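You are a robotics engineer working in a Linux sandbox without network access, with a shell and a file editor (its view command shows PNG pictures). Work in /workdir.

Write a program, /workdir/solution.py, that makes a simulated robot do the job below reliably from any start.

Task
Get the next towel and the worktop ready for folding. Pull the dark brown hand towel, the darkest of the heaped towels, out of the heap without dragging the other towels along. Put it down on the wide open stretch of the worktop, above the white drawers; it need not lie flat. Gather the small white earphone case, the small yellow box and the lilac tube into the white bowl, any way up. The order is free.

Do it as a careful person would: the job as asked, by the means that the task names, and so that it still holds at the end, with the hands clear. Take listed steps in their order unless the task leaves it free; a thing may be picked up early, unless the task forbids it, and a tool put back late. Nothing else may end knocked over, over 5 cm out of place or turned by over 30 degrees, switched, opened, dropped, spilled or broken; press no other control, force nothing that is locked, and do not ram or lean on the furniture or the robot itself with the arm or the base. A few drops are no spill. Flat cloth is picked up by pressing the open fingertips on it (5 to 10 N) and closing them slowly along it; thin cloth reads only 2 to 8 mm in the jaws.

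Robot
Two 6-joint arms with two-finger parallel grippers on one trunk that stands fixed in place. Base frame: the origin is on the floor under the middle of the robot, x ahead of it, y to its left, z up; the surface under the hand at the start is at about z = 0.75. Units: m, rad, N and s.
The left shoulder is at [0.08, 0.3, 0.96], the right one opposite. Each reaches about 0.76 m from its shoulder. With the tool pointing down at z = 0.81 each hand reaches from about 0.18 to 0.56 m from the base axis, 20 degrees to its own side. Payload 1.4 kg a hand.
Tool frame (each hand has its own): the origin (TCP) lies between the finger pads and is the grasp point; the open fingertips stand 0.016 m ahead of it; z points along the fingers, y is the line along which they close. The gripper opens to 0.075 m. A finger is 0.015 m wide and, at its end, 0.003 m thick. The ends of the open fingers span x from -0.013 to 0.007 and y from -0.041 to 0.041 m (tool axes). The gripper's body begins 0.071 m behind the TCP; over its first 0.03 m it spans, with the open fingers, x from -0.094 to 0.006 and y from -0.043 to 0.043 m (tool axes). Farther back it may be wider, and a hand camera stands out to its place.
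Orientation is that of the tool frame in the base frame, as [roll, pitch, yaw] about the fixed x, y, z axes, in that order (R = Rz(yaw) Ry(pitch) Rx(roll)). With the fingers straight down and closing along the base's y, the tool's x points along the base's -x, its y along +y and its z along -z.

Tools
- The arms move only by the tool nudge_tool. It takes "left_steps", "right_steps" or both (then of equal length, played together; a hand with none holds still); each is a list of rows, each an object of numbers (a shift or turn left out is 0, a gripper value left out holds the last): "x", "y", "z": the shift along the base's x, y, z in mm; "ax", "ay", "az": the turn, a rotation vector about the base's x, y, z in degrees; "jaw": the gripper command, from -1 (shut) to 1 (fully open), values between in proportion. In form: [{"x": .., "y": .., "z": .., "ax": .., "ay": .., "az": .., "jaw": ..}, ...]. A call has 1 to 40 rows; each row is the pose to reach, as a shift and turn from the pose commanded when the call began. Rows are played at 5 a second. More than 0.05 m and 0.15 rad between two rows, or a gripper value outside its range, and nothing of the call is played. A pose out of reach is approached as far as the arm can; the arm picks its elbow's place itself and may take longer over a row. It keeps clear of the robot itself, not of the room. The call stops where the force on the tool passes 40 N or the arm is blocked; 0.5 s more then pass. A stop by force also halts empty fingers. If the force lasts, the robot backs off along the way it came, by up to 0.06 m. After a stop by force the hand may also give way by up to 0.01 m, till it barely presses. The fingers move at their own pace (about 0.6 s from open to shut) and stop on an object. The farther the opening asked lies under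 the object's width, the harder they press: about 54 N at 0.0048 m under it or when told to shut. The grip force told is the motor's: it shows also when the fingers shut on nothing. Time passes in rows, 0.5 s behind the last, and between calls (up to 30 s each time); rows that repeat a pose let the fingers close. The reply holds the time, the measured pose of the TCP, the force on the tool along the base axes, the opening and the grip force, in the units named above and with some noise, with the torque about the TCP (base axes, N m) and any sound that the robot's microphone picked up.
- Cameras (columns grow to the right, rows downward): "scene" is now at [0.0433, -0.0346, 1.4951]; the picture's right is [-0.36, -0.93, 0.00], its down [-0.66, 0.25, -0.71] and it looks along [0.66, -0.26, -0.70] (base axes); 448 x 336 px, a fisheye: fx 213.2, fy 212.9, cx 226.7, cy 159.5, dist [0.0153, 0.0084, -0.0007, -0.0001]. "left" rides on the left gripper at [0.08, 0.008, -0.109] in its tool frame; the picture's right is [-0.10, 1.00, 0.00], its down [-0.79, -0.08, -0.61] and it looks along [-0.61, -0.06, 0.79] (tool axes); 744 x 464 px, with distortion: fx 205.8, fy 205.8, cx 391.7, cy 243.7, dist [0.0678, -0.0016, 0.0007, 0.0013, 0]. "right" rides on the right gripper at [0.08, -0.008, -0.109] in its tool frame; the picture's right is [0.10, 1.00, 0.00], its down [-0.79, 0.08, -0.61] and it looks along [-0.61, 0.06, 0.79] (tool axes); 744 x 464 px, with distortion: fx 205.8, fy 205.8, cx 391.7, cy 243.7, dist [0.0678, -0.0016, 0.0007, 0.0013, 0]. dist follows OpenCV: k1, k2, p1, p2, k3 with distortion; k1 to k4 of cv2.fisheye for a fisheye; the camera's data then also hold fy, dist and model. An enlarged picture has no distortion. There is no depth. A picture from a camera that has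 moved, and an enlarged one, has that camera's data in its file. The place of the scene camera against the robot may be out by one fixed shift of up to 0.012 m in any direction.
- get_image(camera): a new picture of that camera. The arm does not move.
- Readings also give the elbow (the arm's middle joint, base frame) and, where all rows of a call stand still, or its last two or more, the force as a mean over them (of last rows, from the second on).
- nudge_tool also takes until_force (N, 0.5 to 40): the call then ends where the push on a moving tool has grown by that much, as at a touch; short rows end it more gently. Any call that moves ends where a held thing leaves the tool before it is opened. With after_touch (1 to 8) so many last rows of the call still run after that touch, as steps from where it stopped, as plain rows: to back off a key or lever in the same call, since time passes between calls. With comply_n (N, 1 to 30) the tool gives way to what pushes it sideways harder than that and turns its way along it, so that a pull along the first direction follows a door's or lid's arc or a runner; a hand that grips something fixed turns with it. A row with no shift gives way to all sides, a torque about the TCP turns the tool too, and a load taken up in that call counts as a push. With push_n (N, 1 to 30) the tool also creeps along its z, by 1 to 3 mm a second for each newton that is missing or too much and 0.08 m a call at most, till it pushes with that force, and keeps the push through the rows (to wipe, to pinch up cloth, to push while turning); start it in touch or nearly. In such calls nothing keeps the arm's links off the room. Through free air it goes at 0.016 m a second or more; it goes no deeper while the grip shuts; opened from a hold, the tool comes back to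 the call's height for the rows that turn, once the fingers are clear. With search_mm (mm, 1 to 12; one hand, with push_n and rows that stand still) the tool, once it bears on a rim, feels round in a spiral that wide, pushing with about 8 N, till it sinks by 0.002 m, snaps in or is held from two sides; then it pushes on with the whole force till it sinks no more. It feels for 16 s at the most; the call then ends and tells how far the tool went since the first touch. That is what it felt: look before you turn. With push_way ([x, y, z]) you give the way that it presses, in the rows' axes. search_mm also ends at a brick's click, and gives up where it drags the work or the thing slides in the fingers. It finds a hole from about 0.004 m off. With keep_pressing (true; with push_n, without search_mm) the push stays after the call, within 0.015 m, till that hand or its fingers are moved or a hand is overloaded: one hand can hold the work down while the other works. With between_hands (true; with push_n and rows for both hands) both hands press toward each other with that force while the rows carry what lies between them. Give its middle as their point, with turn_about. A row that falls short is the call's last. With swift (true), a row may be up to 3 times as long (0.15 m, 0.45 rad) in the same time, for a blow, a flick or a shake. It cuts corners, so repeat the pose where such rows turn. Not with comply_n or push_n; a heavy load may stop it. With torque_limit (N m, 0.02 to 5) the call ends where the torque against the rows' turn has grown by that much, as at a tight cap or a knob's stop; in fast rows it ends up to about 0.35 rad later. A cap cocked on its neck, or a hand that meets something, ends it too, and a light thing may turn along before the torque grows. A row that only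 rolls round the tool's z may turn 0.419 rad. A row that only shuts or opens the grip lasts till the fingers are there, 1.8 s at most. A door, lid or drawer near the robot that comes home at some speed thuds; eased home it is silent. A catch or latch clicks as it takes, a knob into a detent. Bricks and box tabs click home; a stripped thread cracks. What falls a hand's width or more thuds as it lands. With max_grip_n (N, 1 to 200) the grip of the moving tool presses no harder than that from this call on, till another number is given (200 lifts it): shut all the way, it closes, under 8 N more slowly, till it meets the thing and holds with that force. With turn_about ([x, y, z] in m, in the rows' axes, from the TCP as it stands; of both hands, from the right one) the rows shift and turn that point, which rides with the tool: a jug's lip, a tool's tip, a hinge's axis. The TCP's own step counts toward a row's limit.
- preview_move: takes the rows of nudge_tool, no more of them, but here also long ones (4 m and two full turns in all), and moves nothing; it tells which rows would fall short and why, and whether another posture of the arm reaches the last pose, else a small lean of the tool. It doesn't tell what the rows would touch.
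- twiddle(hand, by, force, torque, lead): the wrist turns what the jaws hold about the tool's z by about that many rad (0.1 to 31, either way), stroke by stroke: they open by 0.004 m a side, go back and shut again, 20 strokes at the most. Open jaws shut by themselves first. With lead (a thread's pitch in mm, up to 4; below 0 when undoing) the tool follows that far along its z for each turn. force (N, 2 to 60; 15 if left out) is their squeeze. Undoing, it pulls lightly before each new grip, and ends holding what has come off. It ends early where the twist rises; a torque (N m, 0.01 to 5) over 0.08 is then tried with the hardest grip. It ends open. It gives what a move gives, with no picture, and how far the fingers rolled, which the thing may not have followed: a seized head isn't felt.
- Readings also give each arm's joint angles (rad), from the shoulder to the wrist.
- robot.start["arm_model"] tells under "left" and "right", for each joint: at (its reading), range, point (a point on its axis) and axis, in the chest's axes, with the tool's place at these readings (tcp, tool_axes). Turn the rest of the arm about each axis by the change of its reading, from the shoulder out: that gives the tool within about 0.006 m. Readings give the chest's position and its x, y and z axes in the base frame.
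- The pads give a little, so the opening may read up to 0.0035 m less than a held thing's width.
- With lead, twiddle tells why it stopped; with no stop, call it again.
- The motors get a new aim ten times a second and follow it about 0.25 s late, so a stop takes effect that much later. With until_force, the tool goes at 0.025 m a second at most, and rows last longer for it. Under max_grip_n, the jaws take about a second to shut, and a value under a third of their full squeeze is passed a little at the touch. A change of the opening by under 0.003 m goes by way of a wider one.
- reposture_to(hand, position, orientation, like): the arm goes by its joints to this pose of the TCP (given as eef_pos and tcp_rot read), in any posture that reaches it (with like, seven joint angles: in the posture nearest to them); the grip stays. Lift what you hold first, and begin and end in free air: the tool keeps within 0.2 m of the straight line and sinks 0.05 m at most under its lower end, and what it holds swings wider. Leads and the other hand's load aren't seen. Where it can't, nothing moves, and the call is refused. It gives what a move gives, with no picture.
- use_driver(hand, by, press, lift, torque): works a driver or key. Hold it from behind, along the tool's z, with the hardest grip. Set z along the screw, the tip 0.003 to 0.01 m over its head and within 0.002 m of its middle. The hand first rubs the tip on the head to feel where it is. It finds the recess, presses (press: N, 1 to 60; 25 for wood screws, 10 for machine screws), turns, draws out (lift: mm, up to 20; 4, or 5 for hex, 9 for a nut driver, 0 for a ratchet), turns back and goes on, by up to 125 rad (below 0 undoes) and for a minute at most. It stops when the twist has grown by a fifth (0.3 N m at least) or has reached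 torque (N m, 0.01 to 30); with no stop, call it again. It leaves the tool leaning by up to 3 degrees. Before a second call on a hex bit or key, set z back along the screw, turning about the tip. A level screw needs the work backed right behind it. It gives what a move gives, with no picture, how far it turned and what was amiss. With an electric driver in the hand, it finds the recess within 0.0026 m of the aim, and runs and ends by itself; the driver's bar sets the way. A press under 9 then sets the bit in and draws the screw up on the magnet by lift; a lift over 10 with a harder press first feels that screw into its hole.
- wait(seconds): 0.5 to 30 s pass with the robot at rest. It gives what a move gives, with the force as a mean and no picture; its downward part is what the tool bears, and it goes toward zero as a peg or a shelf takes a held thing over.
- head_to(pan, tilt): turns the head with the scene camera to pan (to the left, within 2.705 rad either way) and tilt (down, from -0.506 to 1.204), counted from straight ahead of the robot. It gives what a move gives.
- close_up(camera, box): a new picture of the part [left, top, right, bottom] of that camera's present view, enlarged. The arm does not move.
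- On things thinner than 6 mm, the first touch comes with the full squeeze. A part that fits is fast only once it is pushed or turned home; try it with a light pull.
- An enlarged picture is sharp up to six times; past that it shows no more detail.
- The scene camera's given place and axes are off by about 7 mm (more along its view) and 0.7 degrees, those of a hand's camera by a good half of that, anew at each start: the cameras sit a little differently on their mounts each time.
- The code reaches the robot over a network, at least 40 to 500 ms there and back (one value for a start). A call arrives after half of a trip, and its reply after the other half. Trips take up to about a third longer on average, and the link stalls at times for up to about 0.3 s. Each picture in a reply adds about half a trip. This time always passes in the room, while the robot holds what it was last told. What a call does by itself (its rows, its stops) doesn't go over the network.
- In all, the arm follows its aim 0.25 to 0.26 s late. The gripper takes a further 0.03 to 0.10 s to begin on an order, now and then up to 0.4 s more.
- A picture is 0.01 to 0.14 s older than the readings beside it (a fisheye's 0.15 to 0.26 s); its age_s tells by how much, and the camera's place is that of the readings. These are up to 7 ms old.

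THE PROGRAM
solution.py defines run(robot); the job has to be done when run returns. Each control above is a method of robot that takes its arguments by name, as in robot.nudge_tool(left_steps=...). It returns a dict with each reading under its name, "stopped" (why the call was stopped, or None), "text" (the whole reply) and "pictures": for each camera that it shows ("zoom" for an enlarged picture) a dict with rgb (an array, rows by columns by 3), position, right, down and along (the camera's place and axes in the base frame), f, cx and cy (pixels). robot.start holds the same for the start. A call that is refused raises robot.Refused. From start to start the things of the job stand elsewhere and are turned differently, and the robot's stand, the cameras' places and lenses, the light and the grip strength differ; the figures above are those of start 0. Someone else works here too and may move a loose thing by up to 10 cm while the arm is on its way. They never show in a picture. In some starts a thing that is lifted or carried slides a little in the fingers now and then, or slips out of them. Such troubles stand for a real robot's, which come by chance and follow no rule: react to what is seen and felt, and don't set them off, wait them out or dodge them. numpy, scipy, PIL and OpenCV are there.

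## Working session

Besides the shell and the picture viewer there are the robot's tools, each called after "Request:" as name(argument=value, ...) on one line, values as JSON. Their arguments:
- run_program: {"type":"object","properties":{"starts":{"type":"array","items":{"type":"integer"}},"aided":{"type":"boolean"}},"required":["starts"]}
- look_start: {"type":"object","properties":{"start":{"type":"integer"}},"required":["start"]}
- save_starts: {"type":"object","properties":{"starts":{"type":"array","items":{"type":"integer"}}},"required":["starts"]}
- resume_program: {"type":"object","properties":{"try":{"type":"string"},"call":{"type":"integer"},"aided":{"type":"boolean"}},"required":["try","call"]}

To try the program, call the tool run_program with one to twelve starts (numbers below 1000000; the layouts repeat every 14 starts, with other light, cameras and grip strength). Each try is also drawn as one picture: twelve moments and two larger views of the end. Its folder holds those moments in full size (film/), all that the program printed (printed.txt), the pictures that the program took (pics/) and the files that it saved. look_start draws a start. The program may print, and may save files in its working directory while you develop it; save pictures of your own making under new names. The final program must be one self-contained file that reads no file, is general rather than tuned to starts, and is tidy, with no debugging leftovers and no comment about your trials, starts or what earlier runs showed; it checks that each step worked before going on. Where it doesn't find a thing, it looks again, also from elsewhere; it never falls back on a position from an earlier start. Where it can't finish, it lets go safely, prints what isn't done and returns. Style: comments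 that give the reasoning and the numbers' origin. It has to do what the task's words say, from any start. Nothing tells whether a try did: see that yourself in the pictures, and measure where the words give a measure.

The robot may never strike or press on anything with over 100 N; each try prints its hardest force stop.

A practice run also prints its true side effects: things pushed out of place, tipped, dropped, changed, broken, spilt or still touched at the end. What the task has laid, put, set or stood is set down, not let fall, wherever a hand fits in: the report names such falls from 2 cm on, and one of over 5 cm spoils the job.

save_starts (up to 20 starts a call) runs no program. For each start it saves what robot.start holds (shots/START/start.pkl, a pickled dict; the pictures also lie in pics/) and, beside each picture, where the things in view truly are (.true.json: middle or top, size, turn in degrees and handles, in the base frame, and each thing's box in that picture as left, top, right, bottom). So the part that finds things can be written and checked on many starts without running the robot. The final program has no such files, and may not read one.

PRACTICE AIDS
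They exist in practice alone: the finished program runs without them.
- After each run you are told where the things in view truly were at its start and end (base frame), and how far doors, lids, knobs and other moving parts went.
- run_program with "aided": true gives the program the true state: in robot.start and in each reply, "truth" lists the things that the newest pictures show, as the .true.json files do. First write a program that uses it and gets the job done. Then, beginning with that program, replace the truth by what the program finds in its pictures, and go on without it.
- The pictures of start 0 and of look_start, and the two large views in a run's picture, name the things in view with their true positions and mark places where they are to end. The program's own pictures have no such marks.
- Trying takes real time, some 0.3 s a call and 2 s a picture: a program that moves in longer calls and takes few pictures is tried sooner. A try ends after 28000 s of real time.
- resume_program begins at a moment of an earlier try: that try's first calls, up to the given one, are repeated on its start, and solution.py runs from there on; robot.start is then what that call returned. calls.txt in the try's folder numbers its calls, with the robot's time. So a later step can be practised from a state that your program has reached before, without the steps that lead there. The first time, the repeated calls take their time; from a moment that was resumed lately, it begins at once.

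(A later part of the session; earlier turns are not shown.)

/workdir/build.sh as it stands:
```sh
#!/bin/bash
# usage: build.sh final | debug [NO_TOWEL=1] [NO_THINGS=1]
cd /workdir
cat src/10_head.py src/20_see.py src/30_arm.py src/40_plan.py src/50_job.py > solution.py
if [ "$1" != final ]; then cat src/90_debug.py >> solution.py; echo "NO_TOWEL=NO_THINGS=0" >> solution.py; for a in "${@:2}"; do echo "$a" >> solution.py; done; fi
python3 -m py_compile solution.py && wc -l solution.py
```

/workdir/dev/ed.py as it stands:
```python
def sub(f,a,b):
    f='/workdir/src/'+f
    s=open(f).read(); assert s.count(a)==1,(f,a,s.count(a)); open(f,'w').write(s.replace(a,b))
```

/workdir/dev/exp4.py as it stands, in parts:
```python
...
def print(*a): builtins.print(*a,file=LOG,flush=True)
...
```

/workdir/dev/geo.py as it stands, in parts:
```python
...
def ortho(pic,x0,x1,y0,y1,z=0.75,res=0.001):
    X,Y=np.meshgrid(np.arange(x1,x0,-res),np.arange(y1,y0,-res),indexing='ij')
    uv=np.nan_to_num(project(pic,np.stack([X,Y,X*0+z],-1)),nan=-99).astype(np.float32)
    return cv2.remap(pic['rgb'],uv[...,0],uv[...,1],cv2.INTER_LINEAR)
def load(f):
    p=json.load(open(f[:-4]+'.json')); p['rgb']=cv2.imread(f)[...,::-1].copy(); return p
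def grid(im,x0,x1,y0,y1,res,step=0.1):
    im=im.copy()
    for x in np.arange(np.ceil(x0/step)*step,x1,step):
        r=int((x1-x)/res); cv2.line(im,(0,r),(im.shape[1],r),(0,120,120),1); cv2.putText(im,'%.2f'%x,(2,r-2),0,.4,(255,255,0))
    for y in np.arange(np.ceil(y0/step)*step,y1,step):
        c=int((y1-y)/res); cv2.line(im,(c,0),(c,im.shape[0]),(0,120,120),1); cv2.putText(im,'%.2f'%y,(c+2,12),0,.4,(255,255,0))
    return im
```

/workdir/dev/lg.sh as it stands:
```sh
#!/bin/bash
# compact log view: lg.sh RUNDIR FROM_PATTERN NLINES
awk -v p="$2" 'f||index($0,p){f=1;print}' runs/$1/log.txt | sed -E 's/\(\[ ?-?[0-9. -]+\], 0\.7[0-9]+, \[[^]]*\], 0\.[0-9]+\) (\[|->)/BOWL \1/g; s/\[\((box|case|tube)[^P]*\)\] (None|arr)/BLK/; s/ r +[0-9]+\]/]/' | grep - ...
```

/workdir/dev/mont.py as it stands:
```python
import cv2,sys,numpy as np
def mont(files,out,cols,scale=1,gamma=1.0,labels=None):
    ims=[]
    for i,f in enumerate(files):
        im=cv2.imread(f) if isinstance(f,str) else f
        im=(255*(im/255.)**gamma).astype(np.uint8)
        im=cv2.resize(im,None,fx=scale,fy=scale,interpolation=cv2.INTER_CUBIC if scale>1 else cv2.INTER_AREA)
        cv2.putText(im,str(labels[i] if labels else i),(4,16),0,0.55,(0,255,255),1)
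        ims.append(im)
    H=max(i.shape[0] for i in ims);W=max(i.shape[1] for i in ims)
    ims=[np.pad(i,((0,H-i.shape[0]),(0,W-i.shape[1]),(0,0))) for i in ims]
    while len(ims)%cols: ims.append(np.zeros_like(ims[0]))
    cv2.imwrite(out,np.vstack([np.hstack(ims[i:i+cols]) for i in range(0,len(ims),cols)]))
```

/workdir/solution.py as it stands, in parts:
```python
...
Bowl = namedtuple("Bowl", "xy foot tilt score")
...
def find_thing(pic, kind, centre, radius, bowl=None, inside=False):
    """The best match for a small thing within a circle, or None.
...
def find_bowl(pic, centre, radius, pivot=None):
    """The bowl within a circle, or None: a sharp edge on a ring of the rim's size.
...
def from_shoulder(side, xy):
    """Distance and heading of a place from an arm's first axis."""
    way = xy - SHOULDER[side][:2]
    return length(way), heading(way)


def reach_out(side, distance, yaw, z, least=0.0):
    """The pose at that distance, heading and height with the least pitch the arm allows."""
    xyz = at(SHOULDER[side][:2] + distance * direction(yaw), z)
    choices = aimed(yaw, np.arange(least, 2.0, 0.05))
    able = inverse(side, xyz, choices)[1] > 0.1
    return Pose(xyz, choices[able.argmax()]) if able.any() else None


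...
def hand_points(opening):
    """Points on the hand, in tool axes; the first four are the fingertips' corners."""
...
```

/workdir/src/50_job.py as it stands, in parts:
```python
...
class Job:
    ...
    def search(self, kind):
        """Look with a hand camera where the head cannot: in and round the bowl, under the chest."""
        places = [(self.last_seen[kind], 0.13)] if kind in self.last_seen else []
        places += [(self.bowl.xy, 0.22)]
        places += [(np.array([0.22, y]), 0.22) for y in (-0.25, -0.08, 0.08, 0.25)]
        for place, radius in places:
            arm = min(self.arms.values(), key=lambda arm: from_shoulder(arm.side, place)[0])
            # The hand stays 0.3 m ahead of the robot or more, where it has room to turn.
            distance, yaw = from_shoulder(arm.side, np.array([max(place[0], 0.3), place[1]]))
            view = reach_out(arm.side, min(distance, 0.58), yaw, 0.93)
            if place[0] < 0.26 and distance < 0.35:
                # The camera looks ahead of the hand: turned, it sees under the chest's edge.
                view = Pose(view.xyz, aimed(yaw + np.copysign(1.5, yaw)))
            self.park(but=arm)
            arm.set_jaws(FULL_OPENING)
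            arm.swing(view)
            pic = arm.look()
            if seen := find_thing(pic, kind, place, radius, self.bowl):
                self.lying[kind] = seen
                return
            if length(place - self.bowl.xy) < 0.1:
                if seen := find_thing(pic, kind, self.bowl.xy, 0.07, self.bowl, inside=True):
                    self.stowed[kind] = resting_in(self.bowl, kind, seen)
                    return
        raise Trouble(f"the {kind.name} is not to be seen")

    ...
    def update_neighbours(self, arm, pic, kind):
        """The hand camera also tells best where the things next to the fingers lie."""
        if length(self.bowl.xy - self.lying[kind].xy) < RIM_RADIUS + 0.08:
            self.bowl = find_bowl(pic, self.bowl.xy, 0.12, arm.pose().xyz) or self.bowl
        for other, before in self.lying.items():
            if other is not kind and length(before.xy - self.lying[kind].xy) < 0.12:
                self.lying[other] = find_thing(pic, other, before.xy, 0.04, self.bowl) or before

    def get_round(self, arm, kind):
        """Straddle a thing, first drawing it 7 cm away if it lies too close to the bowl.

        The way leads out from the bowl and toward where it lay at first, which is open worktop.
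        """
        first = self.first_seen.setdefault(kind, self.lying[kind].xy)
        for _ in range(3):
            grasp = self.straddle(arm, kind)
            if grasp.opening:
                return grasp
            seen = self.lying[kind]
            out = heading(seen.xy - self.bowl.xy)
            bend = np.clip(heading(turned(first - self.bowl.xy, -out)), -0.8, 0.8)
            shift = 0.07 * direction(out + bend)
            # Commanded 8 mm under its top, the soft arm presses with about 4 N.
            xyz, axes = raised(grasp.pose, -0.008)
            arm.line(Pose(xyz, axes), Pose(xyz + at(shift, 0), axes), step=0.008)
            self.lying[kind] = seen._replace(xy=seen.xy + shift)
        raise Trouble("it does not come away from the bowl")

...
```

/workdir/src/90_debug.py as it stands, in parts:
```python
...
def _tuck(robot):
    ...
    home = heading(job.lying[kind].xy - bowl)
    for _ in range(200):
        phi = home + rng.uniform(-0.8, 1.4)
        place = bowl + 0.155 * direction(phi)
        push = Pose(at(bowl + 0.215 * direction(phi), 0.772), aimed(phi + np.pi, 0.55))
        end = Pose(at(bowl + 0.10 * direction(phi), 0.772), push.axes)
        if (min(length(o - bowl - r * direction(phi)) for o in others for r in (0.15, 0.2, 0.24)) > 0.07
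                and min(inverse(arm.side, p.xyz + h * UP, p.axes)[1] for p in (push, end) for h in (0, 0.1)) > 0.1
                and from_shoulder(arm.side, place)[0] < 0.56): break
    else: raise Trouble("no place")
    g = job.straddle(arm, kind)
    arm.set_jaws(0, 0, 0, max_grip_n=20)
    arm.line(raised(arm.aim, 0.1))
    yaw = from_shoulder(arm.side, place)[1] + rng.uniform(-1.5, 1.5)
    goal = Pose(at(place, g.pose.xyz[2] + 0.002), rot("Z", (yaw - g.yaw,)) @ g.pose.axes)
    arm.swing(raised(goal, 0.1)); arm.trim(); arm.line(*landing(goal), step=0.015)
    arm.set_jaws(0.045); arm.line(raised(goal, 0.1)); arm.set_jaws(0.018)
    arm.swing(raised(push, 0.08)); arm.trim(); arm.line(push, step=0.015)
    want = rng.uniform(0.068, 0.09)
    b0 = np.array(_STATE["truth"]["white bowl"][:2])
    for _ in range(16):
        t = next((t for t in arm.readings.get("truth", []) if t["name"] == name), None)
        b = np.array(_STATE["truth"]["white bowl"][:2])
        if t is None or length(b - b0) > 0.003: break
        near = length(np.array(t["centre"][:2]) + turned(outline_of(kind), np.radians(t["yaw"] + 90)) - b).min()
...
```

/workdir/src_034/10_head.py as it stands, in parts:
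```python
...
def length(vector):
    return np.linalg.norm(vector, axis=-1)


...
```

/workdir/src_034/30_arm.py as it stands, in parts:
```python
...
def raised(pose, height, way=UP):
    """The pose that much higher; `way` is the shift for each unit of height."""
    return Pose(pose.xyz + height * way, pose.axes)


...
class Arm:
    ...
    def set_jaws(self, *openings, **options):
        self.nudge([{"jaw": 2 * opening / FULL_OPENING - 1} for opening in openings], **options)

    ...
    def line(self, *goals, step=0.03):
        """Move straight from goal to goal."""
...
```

Request:
run_program(starts=[301,302,303,304,305,306], aided=true)

```text
start 301: the program ran to its end; ended at 197 s after 148 calls; force stops 0; side effects: none; picture: runs/036_start301/film.png
truly, at the start (base frame, m): dark brown hand towel middle [0.345, -0.77, 0.763], its own corners [[0.309, -0.922, 0.753], [0.178, -0.651, 0.754], [0.178, -0.721, 0.754], [0.276, -0.925, 0.759]], 27% lying open; folding top top [0.608, -0.311, 0.75], turned -135.0 degrees; white earphone case middle [0.344, -0.177, 0.763], turned -49.0 degrees; white bowl middle [0.53, 0.065, 0.781], turned -146.0 degrees; yellow plaster box middle [0.388, -0.05, 0.763], turned 98.0 degrees; lilac hand cream tube middle [0.47, -0.182, 0.758], turned -49.0 degrees; top white drawer unit drawer middle [0.388, -0.275, 0.639], slid to 0.0 (shut 0.0, open 0.475)
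truly, at the end (base frame, m): dark brown hand towel middle [0.345, -0.77, 0.763], its own corners [[0.309, -0.922, 0.753], [0.178, -0.651, 0.754], [0.178, -0.721, 0.754], [0.276, -0.925, 0.759]], 27% lying open; folding top top [0.608, -0.311, 0.75], turned -135.0 degrees; white earphone case middle [0.552, 0.056, 0.77], turned 23.0 degrees; white bowl middle [0.546, 0.068, 0.781], turned -154.0 degrees; yellow plaster box middle [0.532, 0.089, 0.774], turned 121.0 degrees; lilac hand cream tube middle [0.519, 0.052, 0.791], turned -67.0 degrees; black brush case middle [-0.143, -0.649, 0.788], turned -135.0 degrees; slate grey hand towel middle [0.207, -0.734, 0.816], its own corners [[0.347, -0.812, 0.837], [0.087, -0.576, 0.735], [0.016, -0.704, 0.819], [0.229, -0.957, 0.753]], 26% lying open; clear box lid middle [-0.201, -0.701, 0.833], turned to -0.0 degrees (shut 0.0, open 100.0); dark mauve bath towel middle [0.176, -0.804, 0.792], its own corners [[0.392, -0.845, 0.778], [-0.036, -0.792, 0.753], [-0.021, -0.698, 0.808], [0.399, -0.74, 0.849]], 11% lying open; grey make-up box middle [-0.188, -0.694, 0.786], turned -135.0 degrees; clear storage box middle [-0.2, -0.702, 0.79], turned -135.0 degrees; mauve grey bath towel middle [0.152, -0.887, 0.827], its own corners [[0.408, -0.876, 0.808], [-0.058, -0.742, 0.81], [-0.08, -0.824, 0.808], [0.396, -0.841, 0.881]], 13% lying open; face towel carton middle [-0.241, -0.752, 0.789], turned -135.0 degrees
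truly, parts that move: top white drawer unit drawer slides from 0 (shut) to 475 (open) mm: 0 at the start, 0 to 0 on the way, 0 at the end; clear box lid turns from 0 (shut) to 100 (open) degrees: -0 at the start, -0 to -0 on the way, -0 at the end; second white drawer unit drawer slides from 0 (shut) to 475 (open) mm: -0 at the start, -0 to -0 on the way, -0 at the end; third white drawer unit drawer slides from 0 (shut) to 475 (open) mm: 0 at the start, 0 to 0 on the way, 0 at the end; trolley castor turns from 0 (shut) to 360 (open) degrees: 0 at the start, 0 to 0 on the way, 0 at the end; trolley wheel turns from 0 (shut) to 360 (open) degrees: 0 at the start, 0 to 0 on the way, 0 at the end; right white cupboard door turns from 0 (shut) to 108 (open) degrees: 0 at the start, 0 to 0 on the way, 0 at the end
placed yellow box at 0.266 near 0.225 phi -120 bowl [0.546 0.068]
Not done: the brown towel is not on the open worktop

start 302: the program ran to its end; ended at 442 s after 316 calls; force stops 0; side effects: none; picture: runs/036_start302/film.png
truly, at the start (base frame, m): dark brown hand towel middle [0.309, -0.735, 0.763], its own corners [[0.274, -0.887, 0.753], [0.143, -0.615, 0.754], [0.143, -0.685, 0.754], [0.241, -0.89, 0.759]], 27% lying open; folding top top [0.573, -0.276, 0.75], turned -135.0 degrees; white earphone case middle [0.3, -0.171, 0.763], turned 60.0 degrees; white bowl middle [0.481, 0.03, 0.781], turned 47.0 degrees; yellow plaster box middle [0.374, -0.064, 0.763], turned -139.0 degrees; lilac hand cream tube middle [0.391, -0.184, 0.758], turned -147.0 degrees; top white drawer unit drawer middle [0.353, -0.24, 0.639], slid to 0.0 (shut 0.0, open 0.475); slate grey hand towel middle [0.172, -0.699, 0.816], its own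 corners [[0.312, -0.777, 0.837], [0.051, -0.541, 0.735], [-0.019, -0.669, 0.819], [0.194, -0.922, 0.753]], 26% lying open
truly, at the end (base frame, m): dark brown hand towel middle [0.309, -0.735, 0.763], its own corners [[0.274, -0.887, 0.753], [0.143, -0.615, 0.754], [0.143, -0.685, 0.754], [0.241, -0.89, 0.759]], 27% lying open; folding top top [0.573, -0.276, 0.75], turned -135.0 degrees; white earphone case middle [0.487, 0.019, 0.77], turned 10.0 degrees; white bowl middle [0.481, 0.033, 0.781], turned 44.0 degrees; yellow plaster box middle [0.467, 0.059, 0.774], turned 120.0 degrees; lilac hand cream tube middle [0.458, -0.053, 0.758], turned -89.0 degrees; slate grey hand towel middle [0.172, -0.699, 0.816], its own corners [[0.312, -0.777, 0.837], [0.051, -0.541, 0.735], [-0.019, -0.669, 0.819], [0.194, -0.922, 0.753]], 26% lying open; dark mauve bath towel middle [0.141, -0.769, 0.792], its own corners [[0.357, -0.809, 0.778], [-0.071, -0.757, 0.753], [-0.057, -0.663, 0.808], [0.364, -0.705, 0.849]], 11% lying open; black brush case middle [-0.178, -0.614, 0.788], turned -135.0 degrees; mauve grey bath towel middle [0.117, -0.852, 0.827], its own corners [[0.372, -0.84, 0.808], [-0.093, -0.706, 0.81], [-0.115, -0.788, 0.808], [0.361, -0.806, 0.881]], 13% lying open; clear box lid middle [-0.237, -0.666, 0.833], turned to -0.0 degrees (shut 0.0, open 100.0); grey make-up box middle [-0.223, -0.659, 0.786], turned -135.0 degrees; clear storage box middle [-0.235, -0.667, 0.79], turned -135.0 degrees; face towel carton middle [-0.276, -0.716, 0.789], turned -135.0 degrees; black lipstick middle [0.028, -0.97, 0.825], turned -35.0 degrees; black hair clip middle [-0.187, -0.873, 0.758], turned -151.0 degrees
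truly, parts that move: top white drawer unit drawer slides from 0 (shut) to 475 (open) mm: 0 at the start, 0 to 0 on the way, 0 at the end; clear box lid turns from 0 (shut) to 100 (open) degrees: -0 at the start, -0 to -0 on the way, -0 at the end; second white drawer unit drawer slides from 0 (shut) to 475 (open) mm: -0 at the start, -0 to -0 on the way, -0 at the end; third white drawer unit drawer slides from 0 (shut) to 475 (open) mm: 0 at the start, 0 to 0 on the way, 0 at the end; trolley castor turns from 0 (shut) to 360 (open) degrees: 0 at the start, 0 to 0 on the way, 0 at the end; trolley wheel turns from 0 (shut) to 360 (open) degrees: 0 at the start, 0 to 0 on the way, 0 at the end; right white cupboard door turns from 0 (shut) to 108 (open) degrees: 0 at the start, 0 to 0 on the way, 0 at the end
placed lilac tube at 0.089 near 0.075 phi -143 bowl [0.481 0.033]
lilac tube: the lilac tube is not to be seen
lilac tube: the lilac tube is not to be seen
lilac tube: the lilac tube is not to be seen
lilac tube: the lilac tube is not to be seen
lilac tube: the lilac tube is not to be seen
Not done: the lilac tube is not in the bowl; the brown towel is not on the open worktop

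start 303: the program ran to its end; ended at 60 s after 35 calls; force stops 0; side effects: none; picture: runs/036_start303/film.png
truly, at the start (base frame, m): dark brown hand towel middle [0.309, -0.735, 0.763], its own corners [[0.274, -0.887, 0.753], [0.143, -0.615, 0.754], [0.143, -0.685, 0.754], [0.241, -0.89, 0.759]], 27% lying open; folding top top [0.573, -0.276, 0.75], turned -135.0 degrees; white earphone case middle [0.249, -0.222, 0.763], turned -42.0 degrees; white bowl middle [0.511, 0.038, 0.781], turned -175.0 degrees; yellow plaster box middle [0.361, -0.047, 0.763], turned -117.0 degrees; lilac hand cream tube middle [0.306, -0.156, 0.758], turned 167.0 degrees; top white drawer unit drawer middle [0.353, -0.24, 0.639], slid to 0.0 (shut 0.0, open 0.475); slate grey hand towel middle [0.172, -0.699, 0.816], its own corners [[0.312, -0.777, 0.837], [0.051, -0.541, 0.735], [-0.019, -0.669, 0.819], [0.194, -0.922, 0.753]], 26% lying open
truly, at the end (base frame, m): dark brown hand towel middle [0.309, -0.735, 0.763], its own corners [[0.274, -0.887, 0.753], [0.143, -0.615, 0.754], [0.143, -0.685, 0.754], [0.241, -0.89, 0.759]], 27% lying open; folding top top [0.573, -0.276, 0.75], turned -135.0 degrees; white earphone case middle [0.249, -0.222, 0.763], turned -42.0 degrees; white bowl middle [0.511, 0.038, 0.781], turned -175.0 degrees; yellow plaster box middle [0.361, -0.047, 0.763], turned -117.0 degrees; lilac hand cream tube middle [0.338, 0.035, 0.758], turned -153.0 degrees; top white drawer unit drawer middle [0.353, -0.24, 0.639], slid to 0.0 (shut 0.0, open 0.475); second white drawer unit drawer middle [0.353, -0.24, 0.509], slid to -0.0 (shut 0.0, open 0.475)
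truly, parts that move: top white drawer unit drawer slides from 0 (shut) to 475 (open) mm: 0 at the start, 0 to 0 on the way, 0 at the end; clear box lid turns from 0 (shut) to 100 (open) degrees: -0 at the start, -0 to -0 on the way, -0 at the end; second white drawer unit drawer slides from 0 (shut) to 475 (open) mm: -0 at the start, -0 to -0 on the way, -0 at the end; third white drawer unit drawer slides from 0 (shut) to 475 (open) mm: 0 at the start, 0 to 0 on the way, 0 at the end
harness: the right arm fell short

start 304: the program ran to its end; ended at 39 s after 28 calls; force stops 0; side effects: none; picture: runs/036_start304/film.png
truly, at the start (base frame, m): dark brown hand towel middle [0.309, -0.806, 0.763], its own corners [[0.274, -0.958, 0.753], [0.143, -0.686, 0.754], [0.143, -0.756, 0.754], [0.241, -0.961, 0.759]], 27% lying open; folding top top [0.573, -0.346, 0.75], turned -135.0 degrees; white earphone case middle [0.267, -0.209, 0.763], turned -158.0 degrees; white bowl middle [0.547, -0.043, 0.781], turned 47.0 degrees; yellow plaster box middle [0.391, -0.151, 0.763], turned 38.0 degrees; lilac hand cream tube middle [0.457, -0.22, 0.758], turned 23.0 degrees; top white drawer unit drawer middle [0.353, -0.31, 0.639], slid to 0.0 (shut 0.0, open 0.475); slate grey hand towel middle [0.172, -0.77, 0.816], its own corners [[0.312, -0.848, 0.837], [0.051, -0.611, 0.735], [-0.019, -0.74, 0.819], [0.194, -0.993, 0.753]], 26% lying open
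truly, at the end (base frame, m): dark brown hand towel middle [0.309, -0.806, 0.763], its own corners [[0.274, -0.958, 0.753], [0.143, -0.686, 0.754], [0.143, -0.756, 0.754], [0.241, -0.961, 0.759]], 27% lying open; folding top top [0.573, -0.346, 0.75], turned -135.0 degrees; white earphone case middle [0.394, -0.035, 0.763], turned -129.0 degrees; white bowl middle [0.55, -0.045, 0.781], turned 47.0 degrees; yellow plaster box middle [0.391, -0.151, 0.763], turned 38.0 degrees; lilac hand cream tube middle [0.457, -0.22, 0.758], turned 23.0 degrees; top white drawer unit drawer middle [0.353, -0.31, 0.639], slid to 0.0 (shut 0.0, open 0.475); second white drawer unit drawer middle [0.353, -0.31, 0.509], slid to -0.0 (shut 0.0, open 0.475)
truly, parts that move: top white drawer unit drawer slides from 0 (shut) to 475 (open) mm: 0 at the start, 0 to 0 on the way, 0 at the end; clear box lid turns from 0 (shut) to 100 (open) degrees: -0 at the start, -0 to -0 on the way, -0 at the end; second white drawer unit drawer slides from 0 (shut) to 475 (open) mm: -0 at the start, -0 to -0 on the way, -0 at the end; third white drawer unit drawer slides from 0 (shut) to 475 (open) mm: 0 at the start, 0 to 0 on the way, 0 at the end; right white cupboard door turns from 0 (shut) to 108 (open) degrees: 0 at the start, 0 to 0 on the way, 0 at the end
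harness: the right arm fell short

start 305: the program ran to its end; ended at 44 s after 33 calls; force stops 0; side effects: none; picture: runs/036_start305/film.png
truly, at the start (base frame, m): dark brown hand towel middle [0.274, -0.77, 0.763], its own corners [[0.238, -0.922, 0.753], [0.108, -0.651, 0.754], [0.108, -0.721, 0.754], [0.205, -0.925, 0.759]], 27% lying open; folding top top [0.537, -0.311, 0.75], turned -135.0 degrees; white earphone case middle [0.308, -0.18, 0.763], turned 168.0 degrees; white bowl middle [0.482, -0.003, 0.781], turned 39.0 degrees; yellow plaster box middle [0.319, -0.074, 0.763], turned 58.0 degrees; lilac hand cream tube middle [0.35, -0.255, 0.758], turned -140.0 degrees; top white drawer unit drawer middle [0.318, -0.275, 0.639], slid to 0.0 (shut 0.0, open 0.475)
truly, at the end (base frame, m): dark brown hand towel middle [0.274, -0.77, 0.763], its own corners [[0.238, -0.922, 0.753], [0.108, -0.651, 0.754], [0.108, -0.721, 0.754], [0.205, -0.925, 0.759]], 27% lying open; folding top top [0.537, -0.311, 0.75], turned -135.0 degrees; white earphone case middle [0.337, -0.004, 0.763], turned -154.0 degrees; white bowl middle [0.484, -0.004, 0.781], turned 43.0 degrees; yellow plaster box middle [0.319, -0.074, 0.763], turned 58.0 degrees; lilac hand cream tube middle [0.35, -0.255, 0.758], turned -140.0 degrees; top white drawer unit drawer middle [0.318, -0.275, 0.639], slid to 0.0 (shut 0.0, open 0.475); second white drawer unit drawer middle [0.318, -0.275, 0.509], slid to -0.0 (shut 0.0, open 0.475)
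truly, parts that move: top white drawer unit drawer slides from 0 (shut) to 475 (open) mm: 0 at the start, 0 to 0 on the way, 0 at the end; clear box lid turns from 0 (shut) to 100 (open) degrees: -0 at the start, -0 to -0 on the way, -0 at the end; second white drawer unit drawer slides from 0 (shut) to 475 (open) mm: -0 at the start, -0 to -0 on the way, -0 at the end; third white drawer unit drawer slides from 0 (shut) to 475 (open) mm: 0 at the start, 0 to 0 on the way, 0 at the end
harness: the right arm fell short

start 306: the program ran to its end; ended at 239 s after 206 calls; force stops 0; side effects: none; picture: runs/036_start306/film.png
truly, at the start (base frame, m): dark brown hand towel middle [0.309, -0.735, 0.763], its own corners [[0.274, -0.887, 0.753], [0.143, -0.615, 0.754], [0.143, -0.685, 0.754], [0.241, -0.89, 0.759]], 27% lying open; folding top top [0.573, -0.276, 0.75], turned -135.0 degrees; white earphone case middle [0.391, -0.107, 0.763], turned 41.0 degrees; white bowl middle [0.52, 0.151, 0.781], turned -58.0 degrees; yellow plaster box middle [0.336, -0.057, 0.763], turned 147.0 degrees; lilac hand cream tube middle [0.508, -0.115, 0.758], turned 22.0 degrees; top white drawer unit drawer middle [0.353, -0.24, 0.639], slid to 0.0 (shut 0.0, open 0.475)
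truly, at the end (base frame, m): dark brown hand towel middle [0.309, -0.735, 0.763], its own corners [[0.274, -0.887, 0.753], [0.143, -0.615, 0.754], [0.143, -0.685, 0.754], [0.241, -0.89, 0.759]], 27% lying open; folding top top [0.573, -0.276, 0.75], turned -135.0 degrees; white earphone case middle [0.522, 0.17, 0.772], turned 12.0 degrees; white bowl middle [0.523, 0.154, 0.781], turned -61.0 degrees; yellow plaster box middle [0.538, 0.126, 0.776], turned -80.0 degrees; lilac hand cream tube middle [0.508, 0.152, 0.792], turned -43.0 degrees; slate grey hand towel middle [0.172, -0.699, 0.816], its own corners [[0.312, -0.777, 0.837], [0.051, -0.541, 0.735], [-0.019, -0.669, 0.819], [0.194, -0.922, 0.753]], 26% lying open; dark mauve bath towel middle [0.141, -0.769, 0.792], its own corners [[0.357, -0.809, 0.778], [-0.071, -0.757, 0.753], [-0.057, -0.663, 0.808], [0.364, -0.705, 0.849]], 11% lying open; black brush case middle [-0.178, -0.614, 0.788], turned -135.0 degrees; mauve grey bath towel middle [0.117, -0.852, 0.827], its own corners [[0.372, -0.84, 0.808], [-0.093, -0.706, 0.81], [-0.115, -0.788, 0.808], [0.361, -0.806, 0.881]], 13% lying open; clear box lid middle [-0.237, -0.666, 0.833], turned to -0.0 degrees (shut 0.0, open 100.0); grey make-up box middle [-0.223, -0.659, 0.786], turned -135.0 degrees; clear storage box middle [-0.235, -0.667, 0.79], turned -135.0 degrees; face towel carton middle [-0.276, -0.716, 0.789], turned -135.0 degrees; black lipstick middle [0.028, -0.97, 0.825], turned -35.0 degrees
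truly, parts that move: top white drawer unit drawer slides from 0 (shut) to 475 (open) mm: 0 at the start, 0 to 0 on the way, 0 at the end; clear box lid turns from 0 (shut) to 100 (open) degrees: -0 at the start, -0 to -0 on the way, -0 at the end; second white drawer unit drawer slides from 0 (shut) to 475 (open) mm: -0 at the start, -0 to -0 on the way, -0 at the end; third white drawer unit drawer slides from 0 (shut) to 475 (open) mm: 0 at the start, 0 to 0 on the way, 0 at the end; right white cupboard door turns from 0 (shut) to 108 (open) degrees: 0 at the start, 0 to 0 on the way, 0 at the end; trolley castor turns from 0 (shut) to 360 (open) degrees: 0 at the start, 0 to 0 on the way, 0 at the end; trolley wheel turns from 0 (shut) to 360 (open) degrees: 0 at the start, 0 to 0 on the way, 0 at the end
placed white earphone case at 0.101 near 0.086 phi -138 bowl [0.523 0.154]
lilac tube: it hangs by its end
Not done: the brown towel is not on the open worktop
```

```bash
cd /workdir; for s in 303 304 305; do tail -4 runs/036_start$s/log.txt | cut -c1-260; done; echo; dev/lg.sh 036_start306 "PLACED" 34; echo; dev/lg.sh 036_start302 "PLACED" 200 | grep "tube" | head -20; ls runs/036_start302/pics | grep png | tr '\n' ' '
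```

```text
[  54.0 r   80] #32 PREVIEW right hand would fall short: row 3, 4, 5, 6 (row 3: the arm would meet the robot's body; short by 0.005 m and 0.0 rad; no clear posture reaches the last pose from here; it does with the tool turned by [-0.332, 0.349, -0.192] rad abo
[  55.9 r   81] #33 right 6 rows at [0.285 0.023 0.822] w 0.0183 g 0.0 F [0.3, 0.0, 1.8]  
[  57.8 r   82] #34 wait {'seconds': 1}
[  59.7 r   84] #35 wait {'seconds': 1}
[  34.0 r   51] #25 PREVIEW right hand would fall short: row 4 (row 4: joint 4 at its end (1 is at the shoulder); short by 0.018 m and 0.0 rad; no clear posture reaches the last pose from here; it does with the tool turned by [-0.157, -0.209, 0.052] rad about 
[  35.8 r   52] #26 right 4 rows at [ 0.392 -0.031  0.839] w 0.0454 g 0.0 F [6.5, 5.5, -1.0]  
[  37.6 r   54] #27 wait {'seconds': 1}
[  39.3 r   55] #28 wait {'seconds': 1}
[  39.1 r   64] #30 PREVIEW right hand would fall short: row 3, 4, 5, 6 (row 3: the arm would meet the robot's body; short by 0.004 m and 0.0 rad; no clear posture reaches the last pose from here; it does with the tool turned by [0.0, 0.524, 0.0] rad about the
[  40.4 r   65] #31 right 6 rows at [0.272 0.    0.821] w 0.0178 g 0.1 F [1.6, 1.0, 2.7]  
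[  41.9 r   66] #32 wait {'seconds': 1}
[  43.5 r   68] #33 wait {'seconds': 1}

[  61.6] PLACED ====================================== white earphone case [0.432 0.111]
[  62.6] #54 right 1 rows at [ 0.037 -0.599  1.018] w 0.075 g 0.1 F [0.6, 0.2, -0.3]  
[  63.4] #56 left 1 rows at [0.235 0.447 1.022] w 0.0182 g 0.2 F [2.5, 1.3, 1.7]  
[  64.5] find_bowl pic [0.35 0.  ] 0.500 -> ([0.534 0.161], 0.750, [-0.001 -0.   ], 0.914)
[  64.5] find_thing pic case [0.35 0.  ] 0.500 BOWL -> ([0.443 0.116], 1.204, 1.182)
[  64.5] find_thing pic box [0.35 0.  ] 0.500 BOWL -> ([ 0.346 -0.057], 0.942, 0.902)
[  64.5] find_thing pic tube [0.35 0.  ] 0.500 BOWL -> ([ 0.519 -0.11 ], 1.937, 0.943)
[  64.5] plan_grasp right case ([0.443 0.116], 1.204, 1.182) BOWL BLK -> (P([0.433 0.101 0.794] lean 30 hd 31), [-0. -0.  1.], 0.537, case, 0, 0.007, 1.156)
[  64.5] plan_grasp left case ([0.443 0.116], 1.204, 1.182) BOWL BLK -> (P([0.436 0.107 0.793] lean 0 hd -59), [-0.  0.  1.], 5.249, case, 0, 0.007, 0.649)
[  64.5] plan_grasp left case ([0.443 0.116], 1.204, 1.182) BOWL BLK -> (P([0.436 0.107 0.793] lean 0 hd -59), [-0.  0.  1.], 5.249, case, 0, 0.007, 0.649)
[  69.7] #59 left 1 rows at [0.235 0.447 1.021] w 0.0 g 25.1 F [2.3, 0.6, 1.1]  
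[  73.3] #61 left 15 rows at [0.437 0.105 0.916] w 0.0 g 25.1 F [-10.5, 6.1, -2.0]  
[  73.3] find_thing pic case [0.443 0.116] 0.130 BOWL -> ([0.437 0.094], 1.204, 0.907)
[  73.3] find_bowl pic [0.534 0.161] 0.120 [0.437 0.105 0.916] -> ([0.527 0.144], 0.756, [-0.05  -0.003], 0.947)
[  73.3] plan_grasp left case ([0.437 0.094], 1.204, 0.907) BOWL BLK -> (P([0.43  0.085 0.793] lean 0 hd -57), [-0.  0.  1.], 5.295, case, 0, 0.007, 0.601)
[  76.2] #64 left 5 rows at [0.433 0.085 0.855] w 0.0 g 24.8 F [2.9, -0.9, 1.7]  
[  76.2] find_thing pic case [0.437 0.094] 0.040 -> ([0.434 0.095], 1.204, 0.937)
[  76.2] plan_grasp left case ([0.434 0.095], 1.204, 0.937) BOWL BLK -> (P([0.427 0.086 0.793] lean 0 hd -58), [-0.  0.  1.], 5.273, case, 0, 0.007, 0.561)
[  79.0] #67 left 9 rows at [0.426 0.085 0.794] w 0.0 g 24.5 F [1.5, 0.2, 1.7]  
[  79.0] find_thing pic case [0.434 0.095] 0.040 -> ([0.431 0.099], 1.204, 0.710)
[  79.0] straddle  left case -> (P([0.427 0.086 0.793] lean 0 hd -58), [-0.  0.  1.], 5.273, case, 0, 0.007, 0.561)
[  82.3] #70 left 11 rows at [0.371 0.065 0.792] w 0.0 g 24.8 F [6.5, -3.1, 4.8]  
[  82.3]       TRUTH white earphone case [0.379, 0.096, 0.763] yaw -111.0 tilt 0
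[  82.3] plan_grasp left case ([0.365 0.077], 1.204, 0.710) BOWL BLK -> (P([0.366 0.08  0.766] lean 0 hd -111), [0. 0. 1.], 4.346, case, 0.065, 0.017, 0.121)
[  83.9] #73 left 4 rows at [0.343 0.081 0.879] w 0.0 g 25.3 F [0.3, -0.2, -1.7]  
[  83.9]       TRUTH white earphone case [0.376, 0.096, 0.763] yaw -114.0 tilt 0
[  85.1] #74 left 1 rows at [0.343 0.081 0.879] w 0.0651 g 0.0 F [0.6, 0.4, -1.9]  
[  87.5] #76 left 8 rows at [0.363 0.082 0.877] w 0.0651 g 0.1 F [0.3, -1.0, -1.7]  
[  87.5] find_thing pic case [0.365 0.077] 0.130 BOWL -> ([0.374 0.073], 1.100, 1.206)
[  87.5] plan_grasp left case ([0.374 0.073], 1.100, 1.206) BOWL BLK -> (P([0.375 0.076 0.766] lean 0 hd -117), [0. 0. 1.], 4.241, case, 0.065, 0.017, 0.215)
[  89.5] #79 left 4 rows at [0.376 0.072 0.83 ] w 0.0651 g 0.1 F [-2.3, 2.5, 2.0]  
[  89.5] find_thing pic case [0.374 0.073] 0.040 -> ([0.374 0.078], 1.152, 1.173)
[  89.5] plan_grasp left case ([0.374 0.078], 1.152, 1.173) BOWL BLK -> (P([0.375 0.081 0.766] lean 0 hd -114), [0. 0. 1.], 4.294, case, 0.065, 0.017, 0.169)
[  92.3] #82 left 9 rows at [0.377 0.08  0.768] w 0.065 g 0.1 F [-2.6, 1.6, 4.6]  

[  60.4] PLACED ====================================== lilac hand cream tube [ 0.458 -0.053]
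[  63.7] find_thing pic tube [0.35 0.  ] 0.500 BOWL -> None
[  69.0] find_thing pic tube [0.35 0.  ] 0.500 BOWL -> None
[  71.9] find_thing pic tube [0.35 0.  ] 0.500 BOWL -> None
[ 147.2] find_thing pic tube [0.48  0.054] 0.220 BOWL -> None
[ 147.2] find_thing pic tube [0.48  0.054] 0.070 BOWL -> None
[ 159.6] find_thing pic tube [ 0.22 -0.25] 0.220 BOWL -> None
[ 162.6] find_thing pic tube [ 0.22 -0.08] 0.220 BOWL -> None
[ 178.8] find_thing pic tube [0.22 0.08] 0.220 BOWL -> None
[ 182.1] find_thing pic tube [0.22 0.25] 0.220 BOWL -> None
[ 190.1] find_thing pic tube [0.35 0.  ] 0.500 BOWL -> None
[ 195.7] find_thing pic tube [0.35 0.  ] 0.500 BOWL -> None
[ 200.2] find_thing pic tube [0.35 0.  ] 0.500 BOWL -> None
[ 207.1] find_thing pic tube [0.495 0.049] 0.220 BOWL -> None
[ 207.1] find_thing pic tube [0.495 0.049] 0.070 BOWL -> None
[ 219.2] find_thing pic tube [ 0.22 -0.25] 0.220 BOWL -> None
[ 222.1] find_thing pic tube [ 0.22 -0.08] 0.220 BOWL -> None
[ 238.3] find_thing pic tube [0.22 0.08] 0.220 BOWL -> None
[ 241.6] find_thing pic tube [0.22 0.25] 0.220 BOWL -> None
[ 249.5] find_thing pic tube [0.35 0.  ] 0.500 BOWL -> None
000_left.png 000_right.png 000_scene.png 007_zoom.png 012_right.png 016_right.png 019_right.png 060_scene.png 066_zoom.png 069_zoom.png 071_zoom.png 079_right.png 082_right.png 086_right.png 093_right.png 100_right.png 105_right.png 110_right.png 113_right.png 120_right.png 128_right.png 137_left.png 147_right.png 151_right.png 162_left.png 167_left.png 174_zoom.png 176_zoom.png 179_zoom.png 183_left.png 192_right.png 196_right.png 208_left.png 212_left.png 219_zoom.png 221_zoom.png 223_zoom.png 228_left.png 236_right.png 241_right.png 252_left.png 256_left.png 262_zoom.png 265_zoom.png 267_zoom.png 271_left.png 280_right.png 284_right.png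 295_left.png 299_left.png 305_zoom.png 307_zoom.png 310_zoom.png 314_left.png 323_right.png 327_right.png 338_left.png 342_left.png 348_zoom.png 350_zoom.png 352_zoom.png 355_zoom.png 357_scene.png 
```

```bash
cd /workdir; python3 - <<'E'
import sys; sys.path.insert(0,'dev')
from mont import mont
import cv2
p='runs/036_start302/pics/'
f=['066_zoom','174_zoom','137_left','183_left','151_right','093_right']
ims=[cv2.imread(p+x+'.png') for x in f]
ims=[cv2.resize(i[100:380,60:380],None,fx=1.65,fy=1.65,interpolation=cv2.INTER_CUBIC) if 'zoom' in n else i for i,n in zip(ims,f)]
mont(ims,'/tmp/m1.png',2,0.9,0.8,f)
E
```

```text
(no output)
```

View /tmp/m1.png

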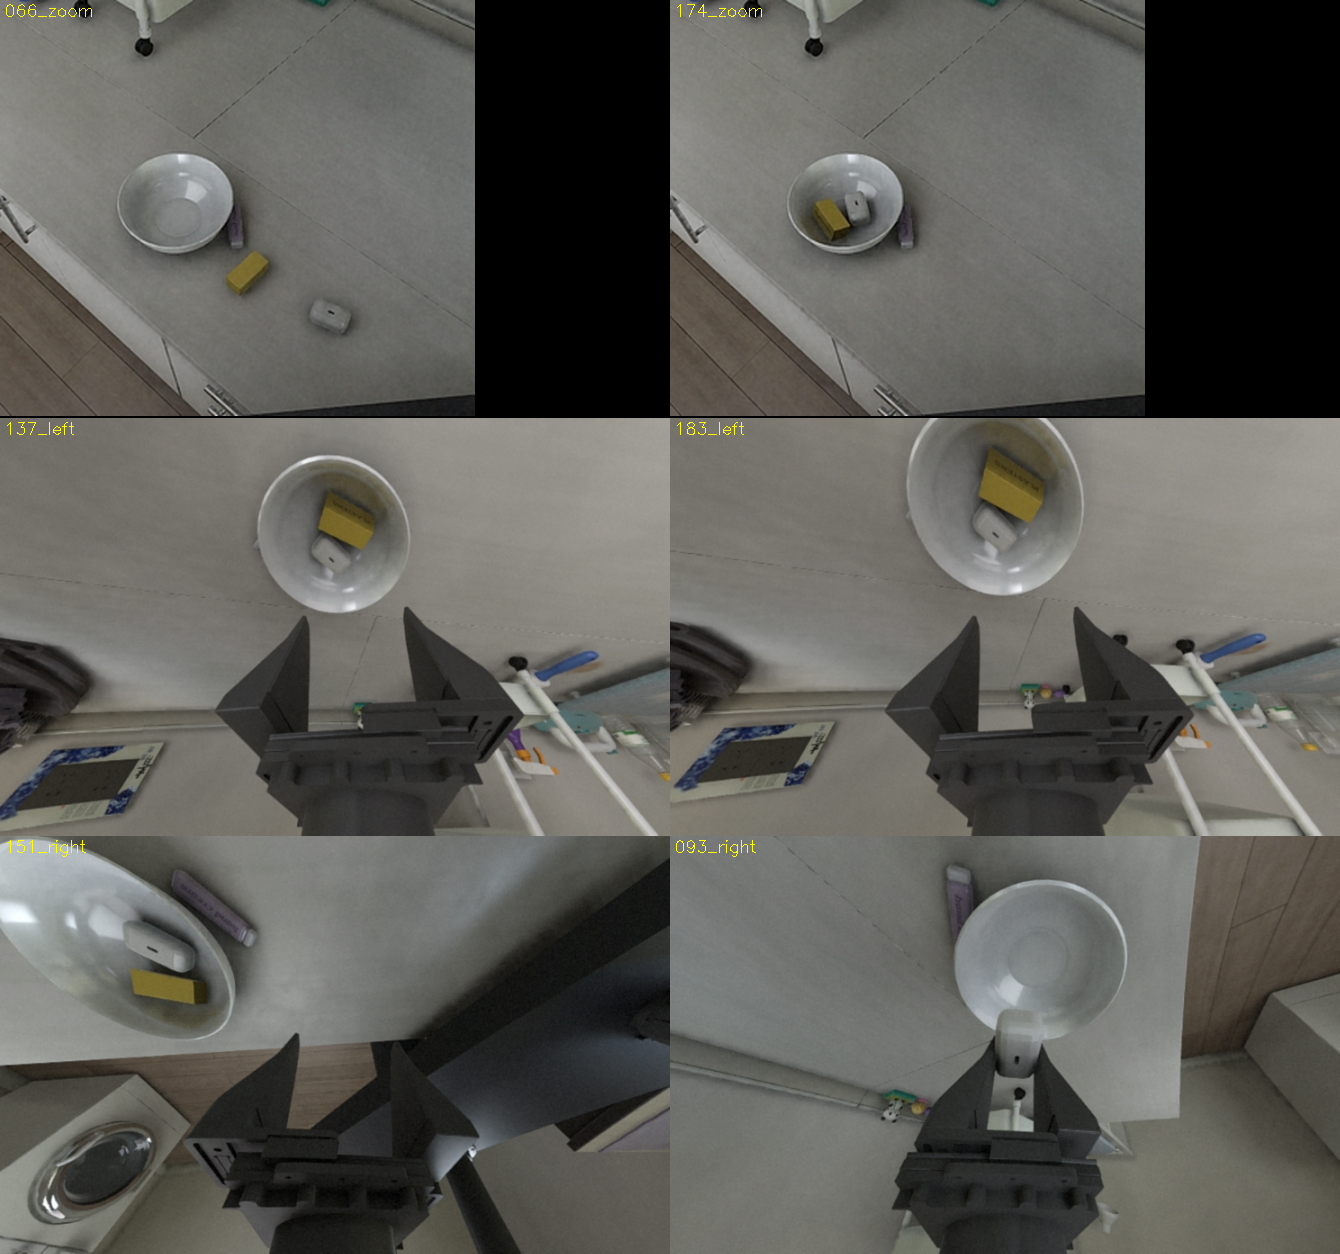

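```bash
cd /workdir; ./build.sh final; cat > /tmp/b.py <<'E'
import sys; sys.path.insert(0,'dev'); sys.path.insert(0,'.')
import numpy as np, json, glob, cv2
from geo import load, ortho, grid
from mont import mont
import solution as S
np.set_printoptions(precision=3,suppress=True)
def L(f):
    pic=load(f)
    for k in('position','right','down','along'): pic[k]=np.array(pic[k])
    return pic
p='runs/036_start302/pics/'
bowl=S.Bowl(np.array([0.485,0.035]),.75,np.zeros(2),1)
for n in ('066_zoom','174_zoom','151_right','093_right'):
    print(n,[S.find_thing(L(p+n+'.png'),k,bowl.xy,0.13,bowl) for k in S.KINDS])
ims=[]
for s in (5002,5003,5005,5006,5008,5011,5012,5013):
    pic=L(sorted(glob.glob(f'runs/034_start{s}/pics/*zoom.png'))[0])
    b=S.find_bowl(pic,S.FRONT,S.FRONT_RADIUS)
    full=L(sorted(glob.glob(f'runs/034_start{s}/pics/*scene.png'))[-1])
    im=grid(ortho(pic,0.15,1.05,-0.3,0.6,res=0.0025),0.15,1.05,-0.3,0.6,0.0025)[...,::-1].copy()
    for y in (-0.16,0.16):
        st=b.xy+(0,y); side=min(S.SHOULDER,key=lambda q:S.from_shoulder(q,st)[0]); d,yaw=S.from_shoulder(side,st)
        v=S.reach_out(side,min(d,0.58),yaw,0.93)
        for q in v.xyz+S.hand_points(0.075)@v.axes.T: cv2.circle(im,(int((0.6-q[1])/0.0025),int((1.05-q[0])/0.0025)),1,(0,0,255),-1)
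    ims.append(im)
mont(ims,'/tmp/m1.png',4,1,0.8,[s%14 for s in (5002,5003,5005,5006,5008,5011,5012,5013)])
E
python3 /tmp/b.py
```

```text
1359 solution.py
066_zoom [None, Seen(xy=array([ 0.384, -0.05 ]), yaw=np.float64(2.2514747350726854), score=np.float64(0.9574170112609863)), None]
174_zoom [None, None, None]
151_right [None, None, Seen(xy=array([ 0.462, -0.022]), yaw=np.float64(0.0), score=np.float64(0.8853483200073242))]
093_right [None, None, None]
```

View /tmp/m1.png

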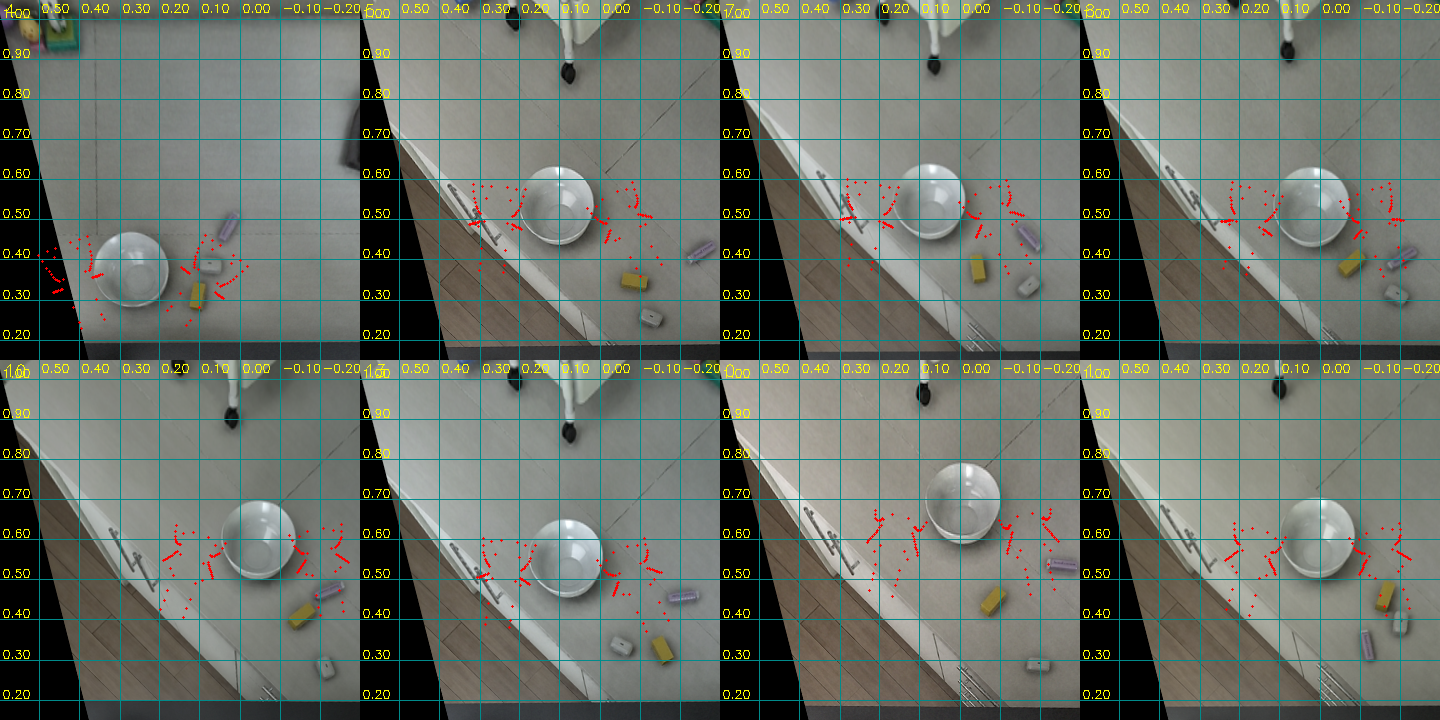

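```bash
cd /workdir; python3 - <<'E'
import sys; sys.path.insert(0,'dev')
from ed import sub
sub('50_job.py','''        places = [(self.last_seen[kind], 0.13)] if kind in self.last_seen else []
        places += [(self.bowl.xy, 0.22)]
        places += [(np.array([0.22, y]), 0.22) for y in (-0.25, -0.08, 0.08, 0.25)]
        for place, radius in places:
            arm = min(self.arms.values(), key=lambda arm: from_shoulder(arm.side, place)[0])
            # The hand stays 0.3 m ahead of the robot or more, where it has room to turn.
            distance, yaw = from_shoulder(arm.side, np.array([max(place[0], 0.3), place[1]]))
''','''        # Place, radius and the hand's stand to its left: from 0.16 m aside it sees under the rim.
        looks = [(self.last_seen[kind], 0.13, 0)] if kind in self.last_seen else []
        looks += [(self.bowl.xy, 0.22, 0), (self.bowl.xy, 0.13, -0.16), (self.bowl.xy, 0.13, 0.16)]
        looks += [(np.array([0.22, y]), 0.22, 0) for y in (-0.25, -0.08, 0.08, 0.25)]
        for place, radius, aside in looks:
            # The hand stays 0.3 m ahead of the robot or more, where it has room to turn.
            stand = np.array([max(place[0], 0.3), place[1] + aside])
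            arm = min(self.arms.values(), key=lambda arm: from_shoulder(arm.side, stand)[0])
            distance, yaw = from_shoulder(arm.side, stand)
''')
sub('50_job.py','''                self.lying[kind] = seen
                return
            if length(place - self.bowl.xy) < 0.1:
''','''                self.lying[kind] = seen
                self.update_neighbours(arm, pic, kind)
                return
            if length(stand - self.bowl.xy) < 0.1:
''')
sub('50_job.py','''        The way leads out from the bowl and toward where it lay at first, which is open worktop.
        """
        first = self.first_seen.setdefault(kind, self.lying[kind].xy)
        for _ in range(3):
''','''        The bowl may stand near the worktop's edge, so the way bends by up to 70 degrees
        toward the side on which the thing lay at first.
        """
        first = self.first_seen.setdefault(kind, self.lying[kind].xy)
        for _ in range(4):
''')
sub('50_job.py','-out)), -0.8, 0.8)','-out)), -1.2, 1.2)')
sub('90_debug.py','''                and from_shoulder(arm.side, place)[0] < 0.56): break''','''                and from_shoulder(arm.side, place)[0] < 0.53 and push.xyz[0] > 0.32): break''')
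sub('90_debug.py','''    arm.set_jaws(0.045); arm.line(raised(goal, 0.1)); arm.set_jaws(0.018)''','''    arm.set_jaws(0.045); arm.line(raised(goal, 0.06)); arm.set_jaws(0.018)''')
E
grep -n "PLACED" -B3 runs/036_start302/log.txt | cut -c1-150; sed -n 44,54p runs/036_start302/calls.txt;  ./build.sh debug NO_TOWEL=1
```

```text
63-[  59.2 r   86] #49 right 5 rows at [ 0.036 -0.597  1.014] w 0.0185 g 0.2 F [0.4, -4.3, 0.9]  
64-[  60.4 r   88] #50 wait {'seconds': 0.5}
65-[  60.4 r   90] #51 get_image {'camera': 'scene'}
66:[  60.4 r   90] PLACED ====================================== lilac hand cream tube [ 0.458 -0.053]
44 51.0 s preview_move
45 52.7 s nudge_tool
46 52.8 s preview_move
47 57.5 s nudge_tool
48 57.6 s preview_move
49 59.2 s nudge_tool
50 60.4 s wait
51 60.5 s get_image
52 60.8 s preview_move
53 61.6 s nudge_tool
54 61.7 s preview_move
1531 solution.py
```

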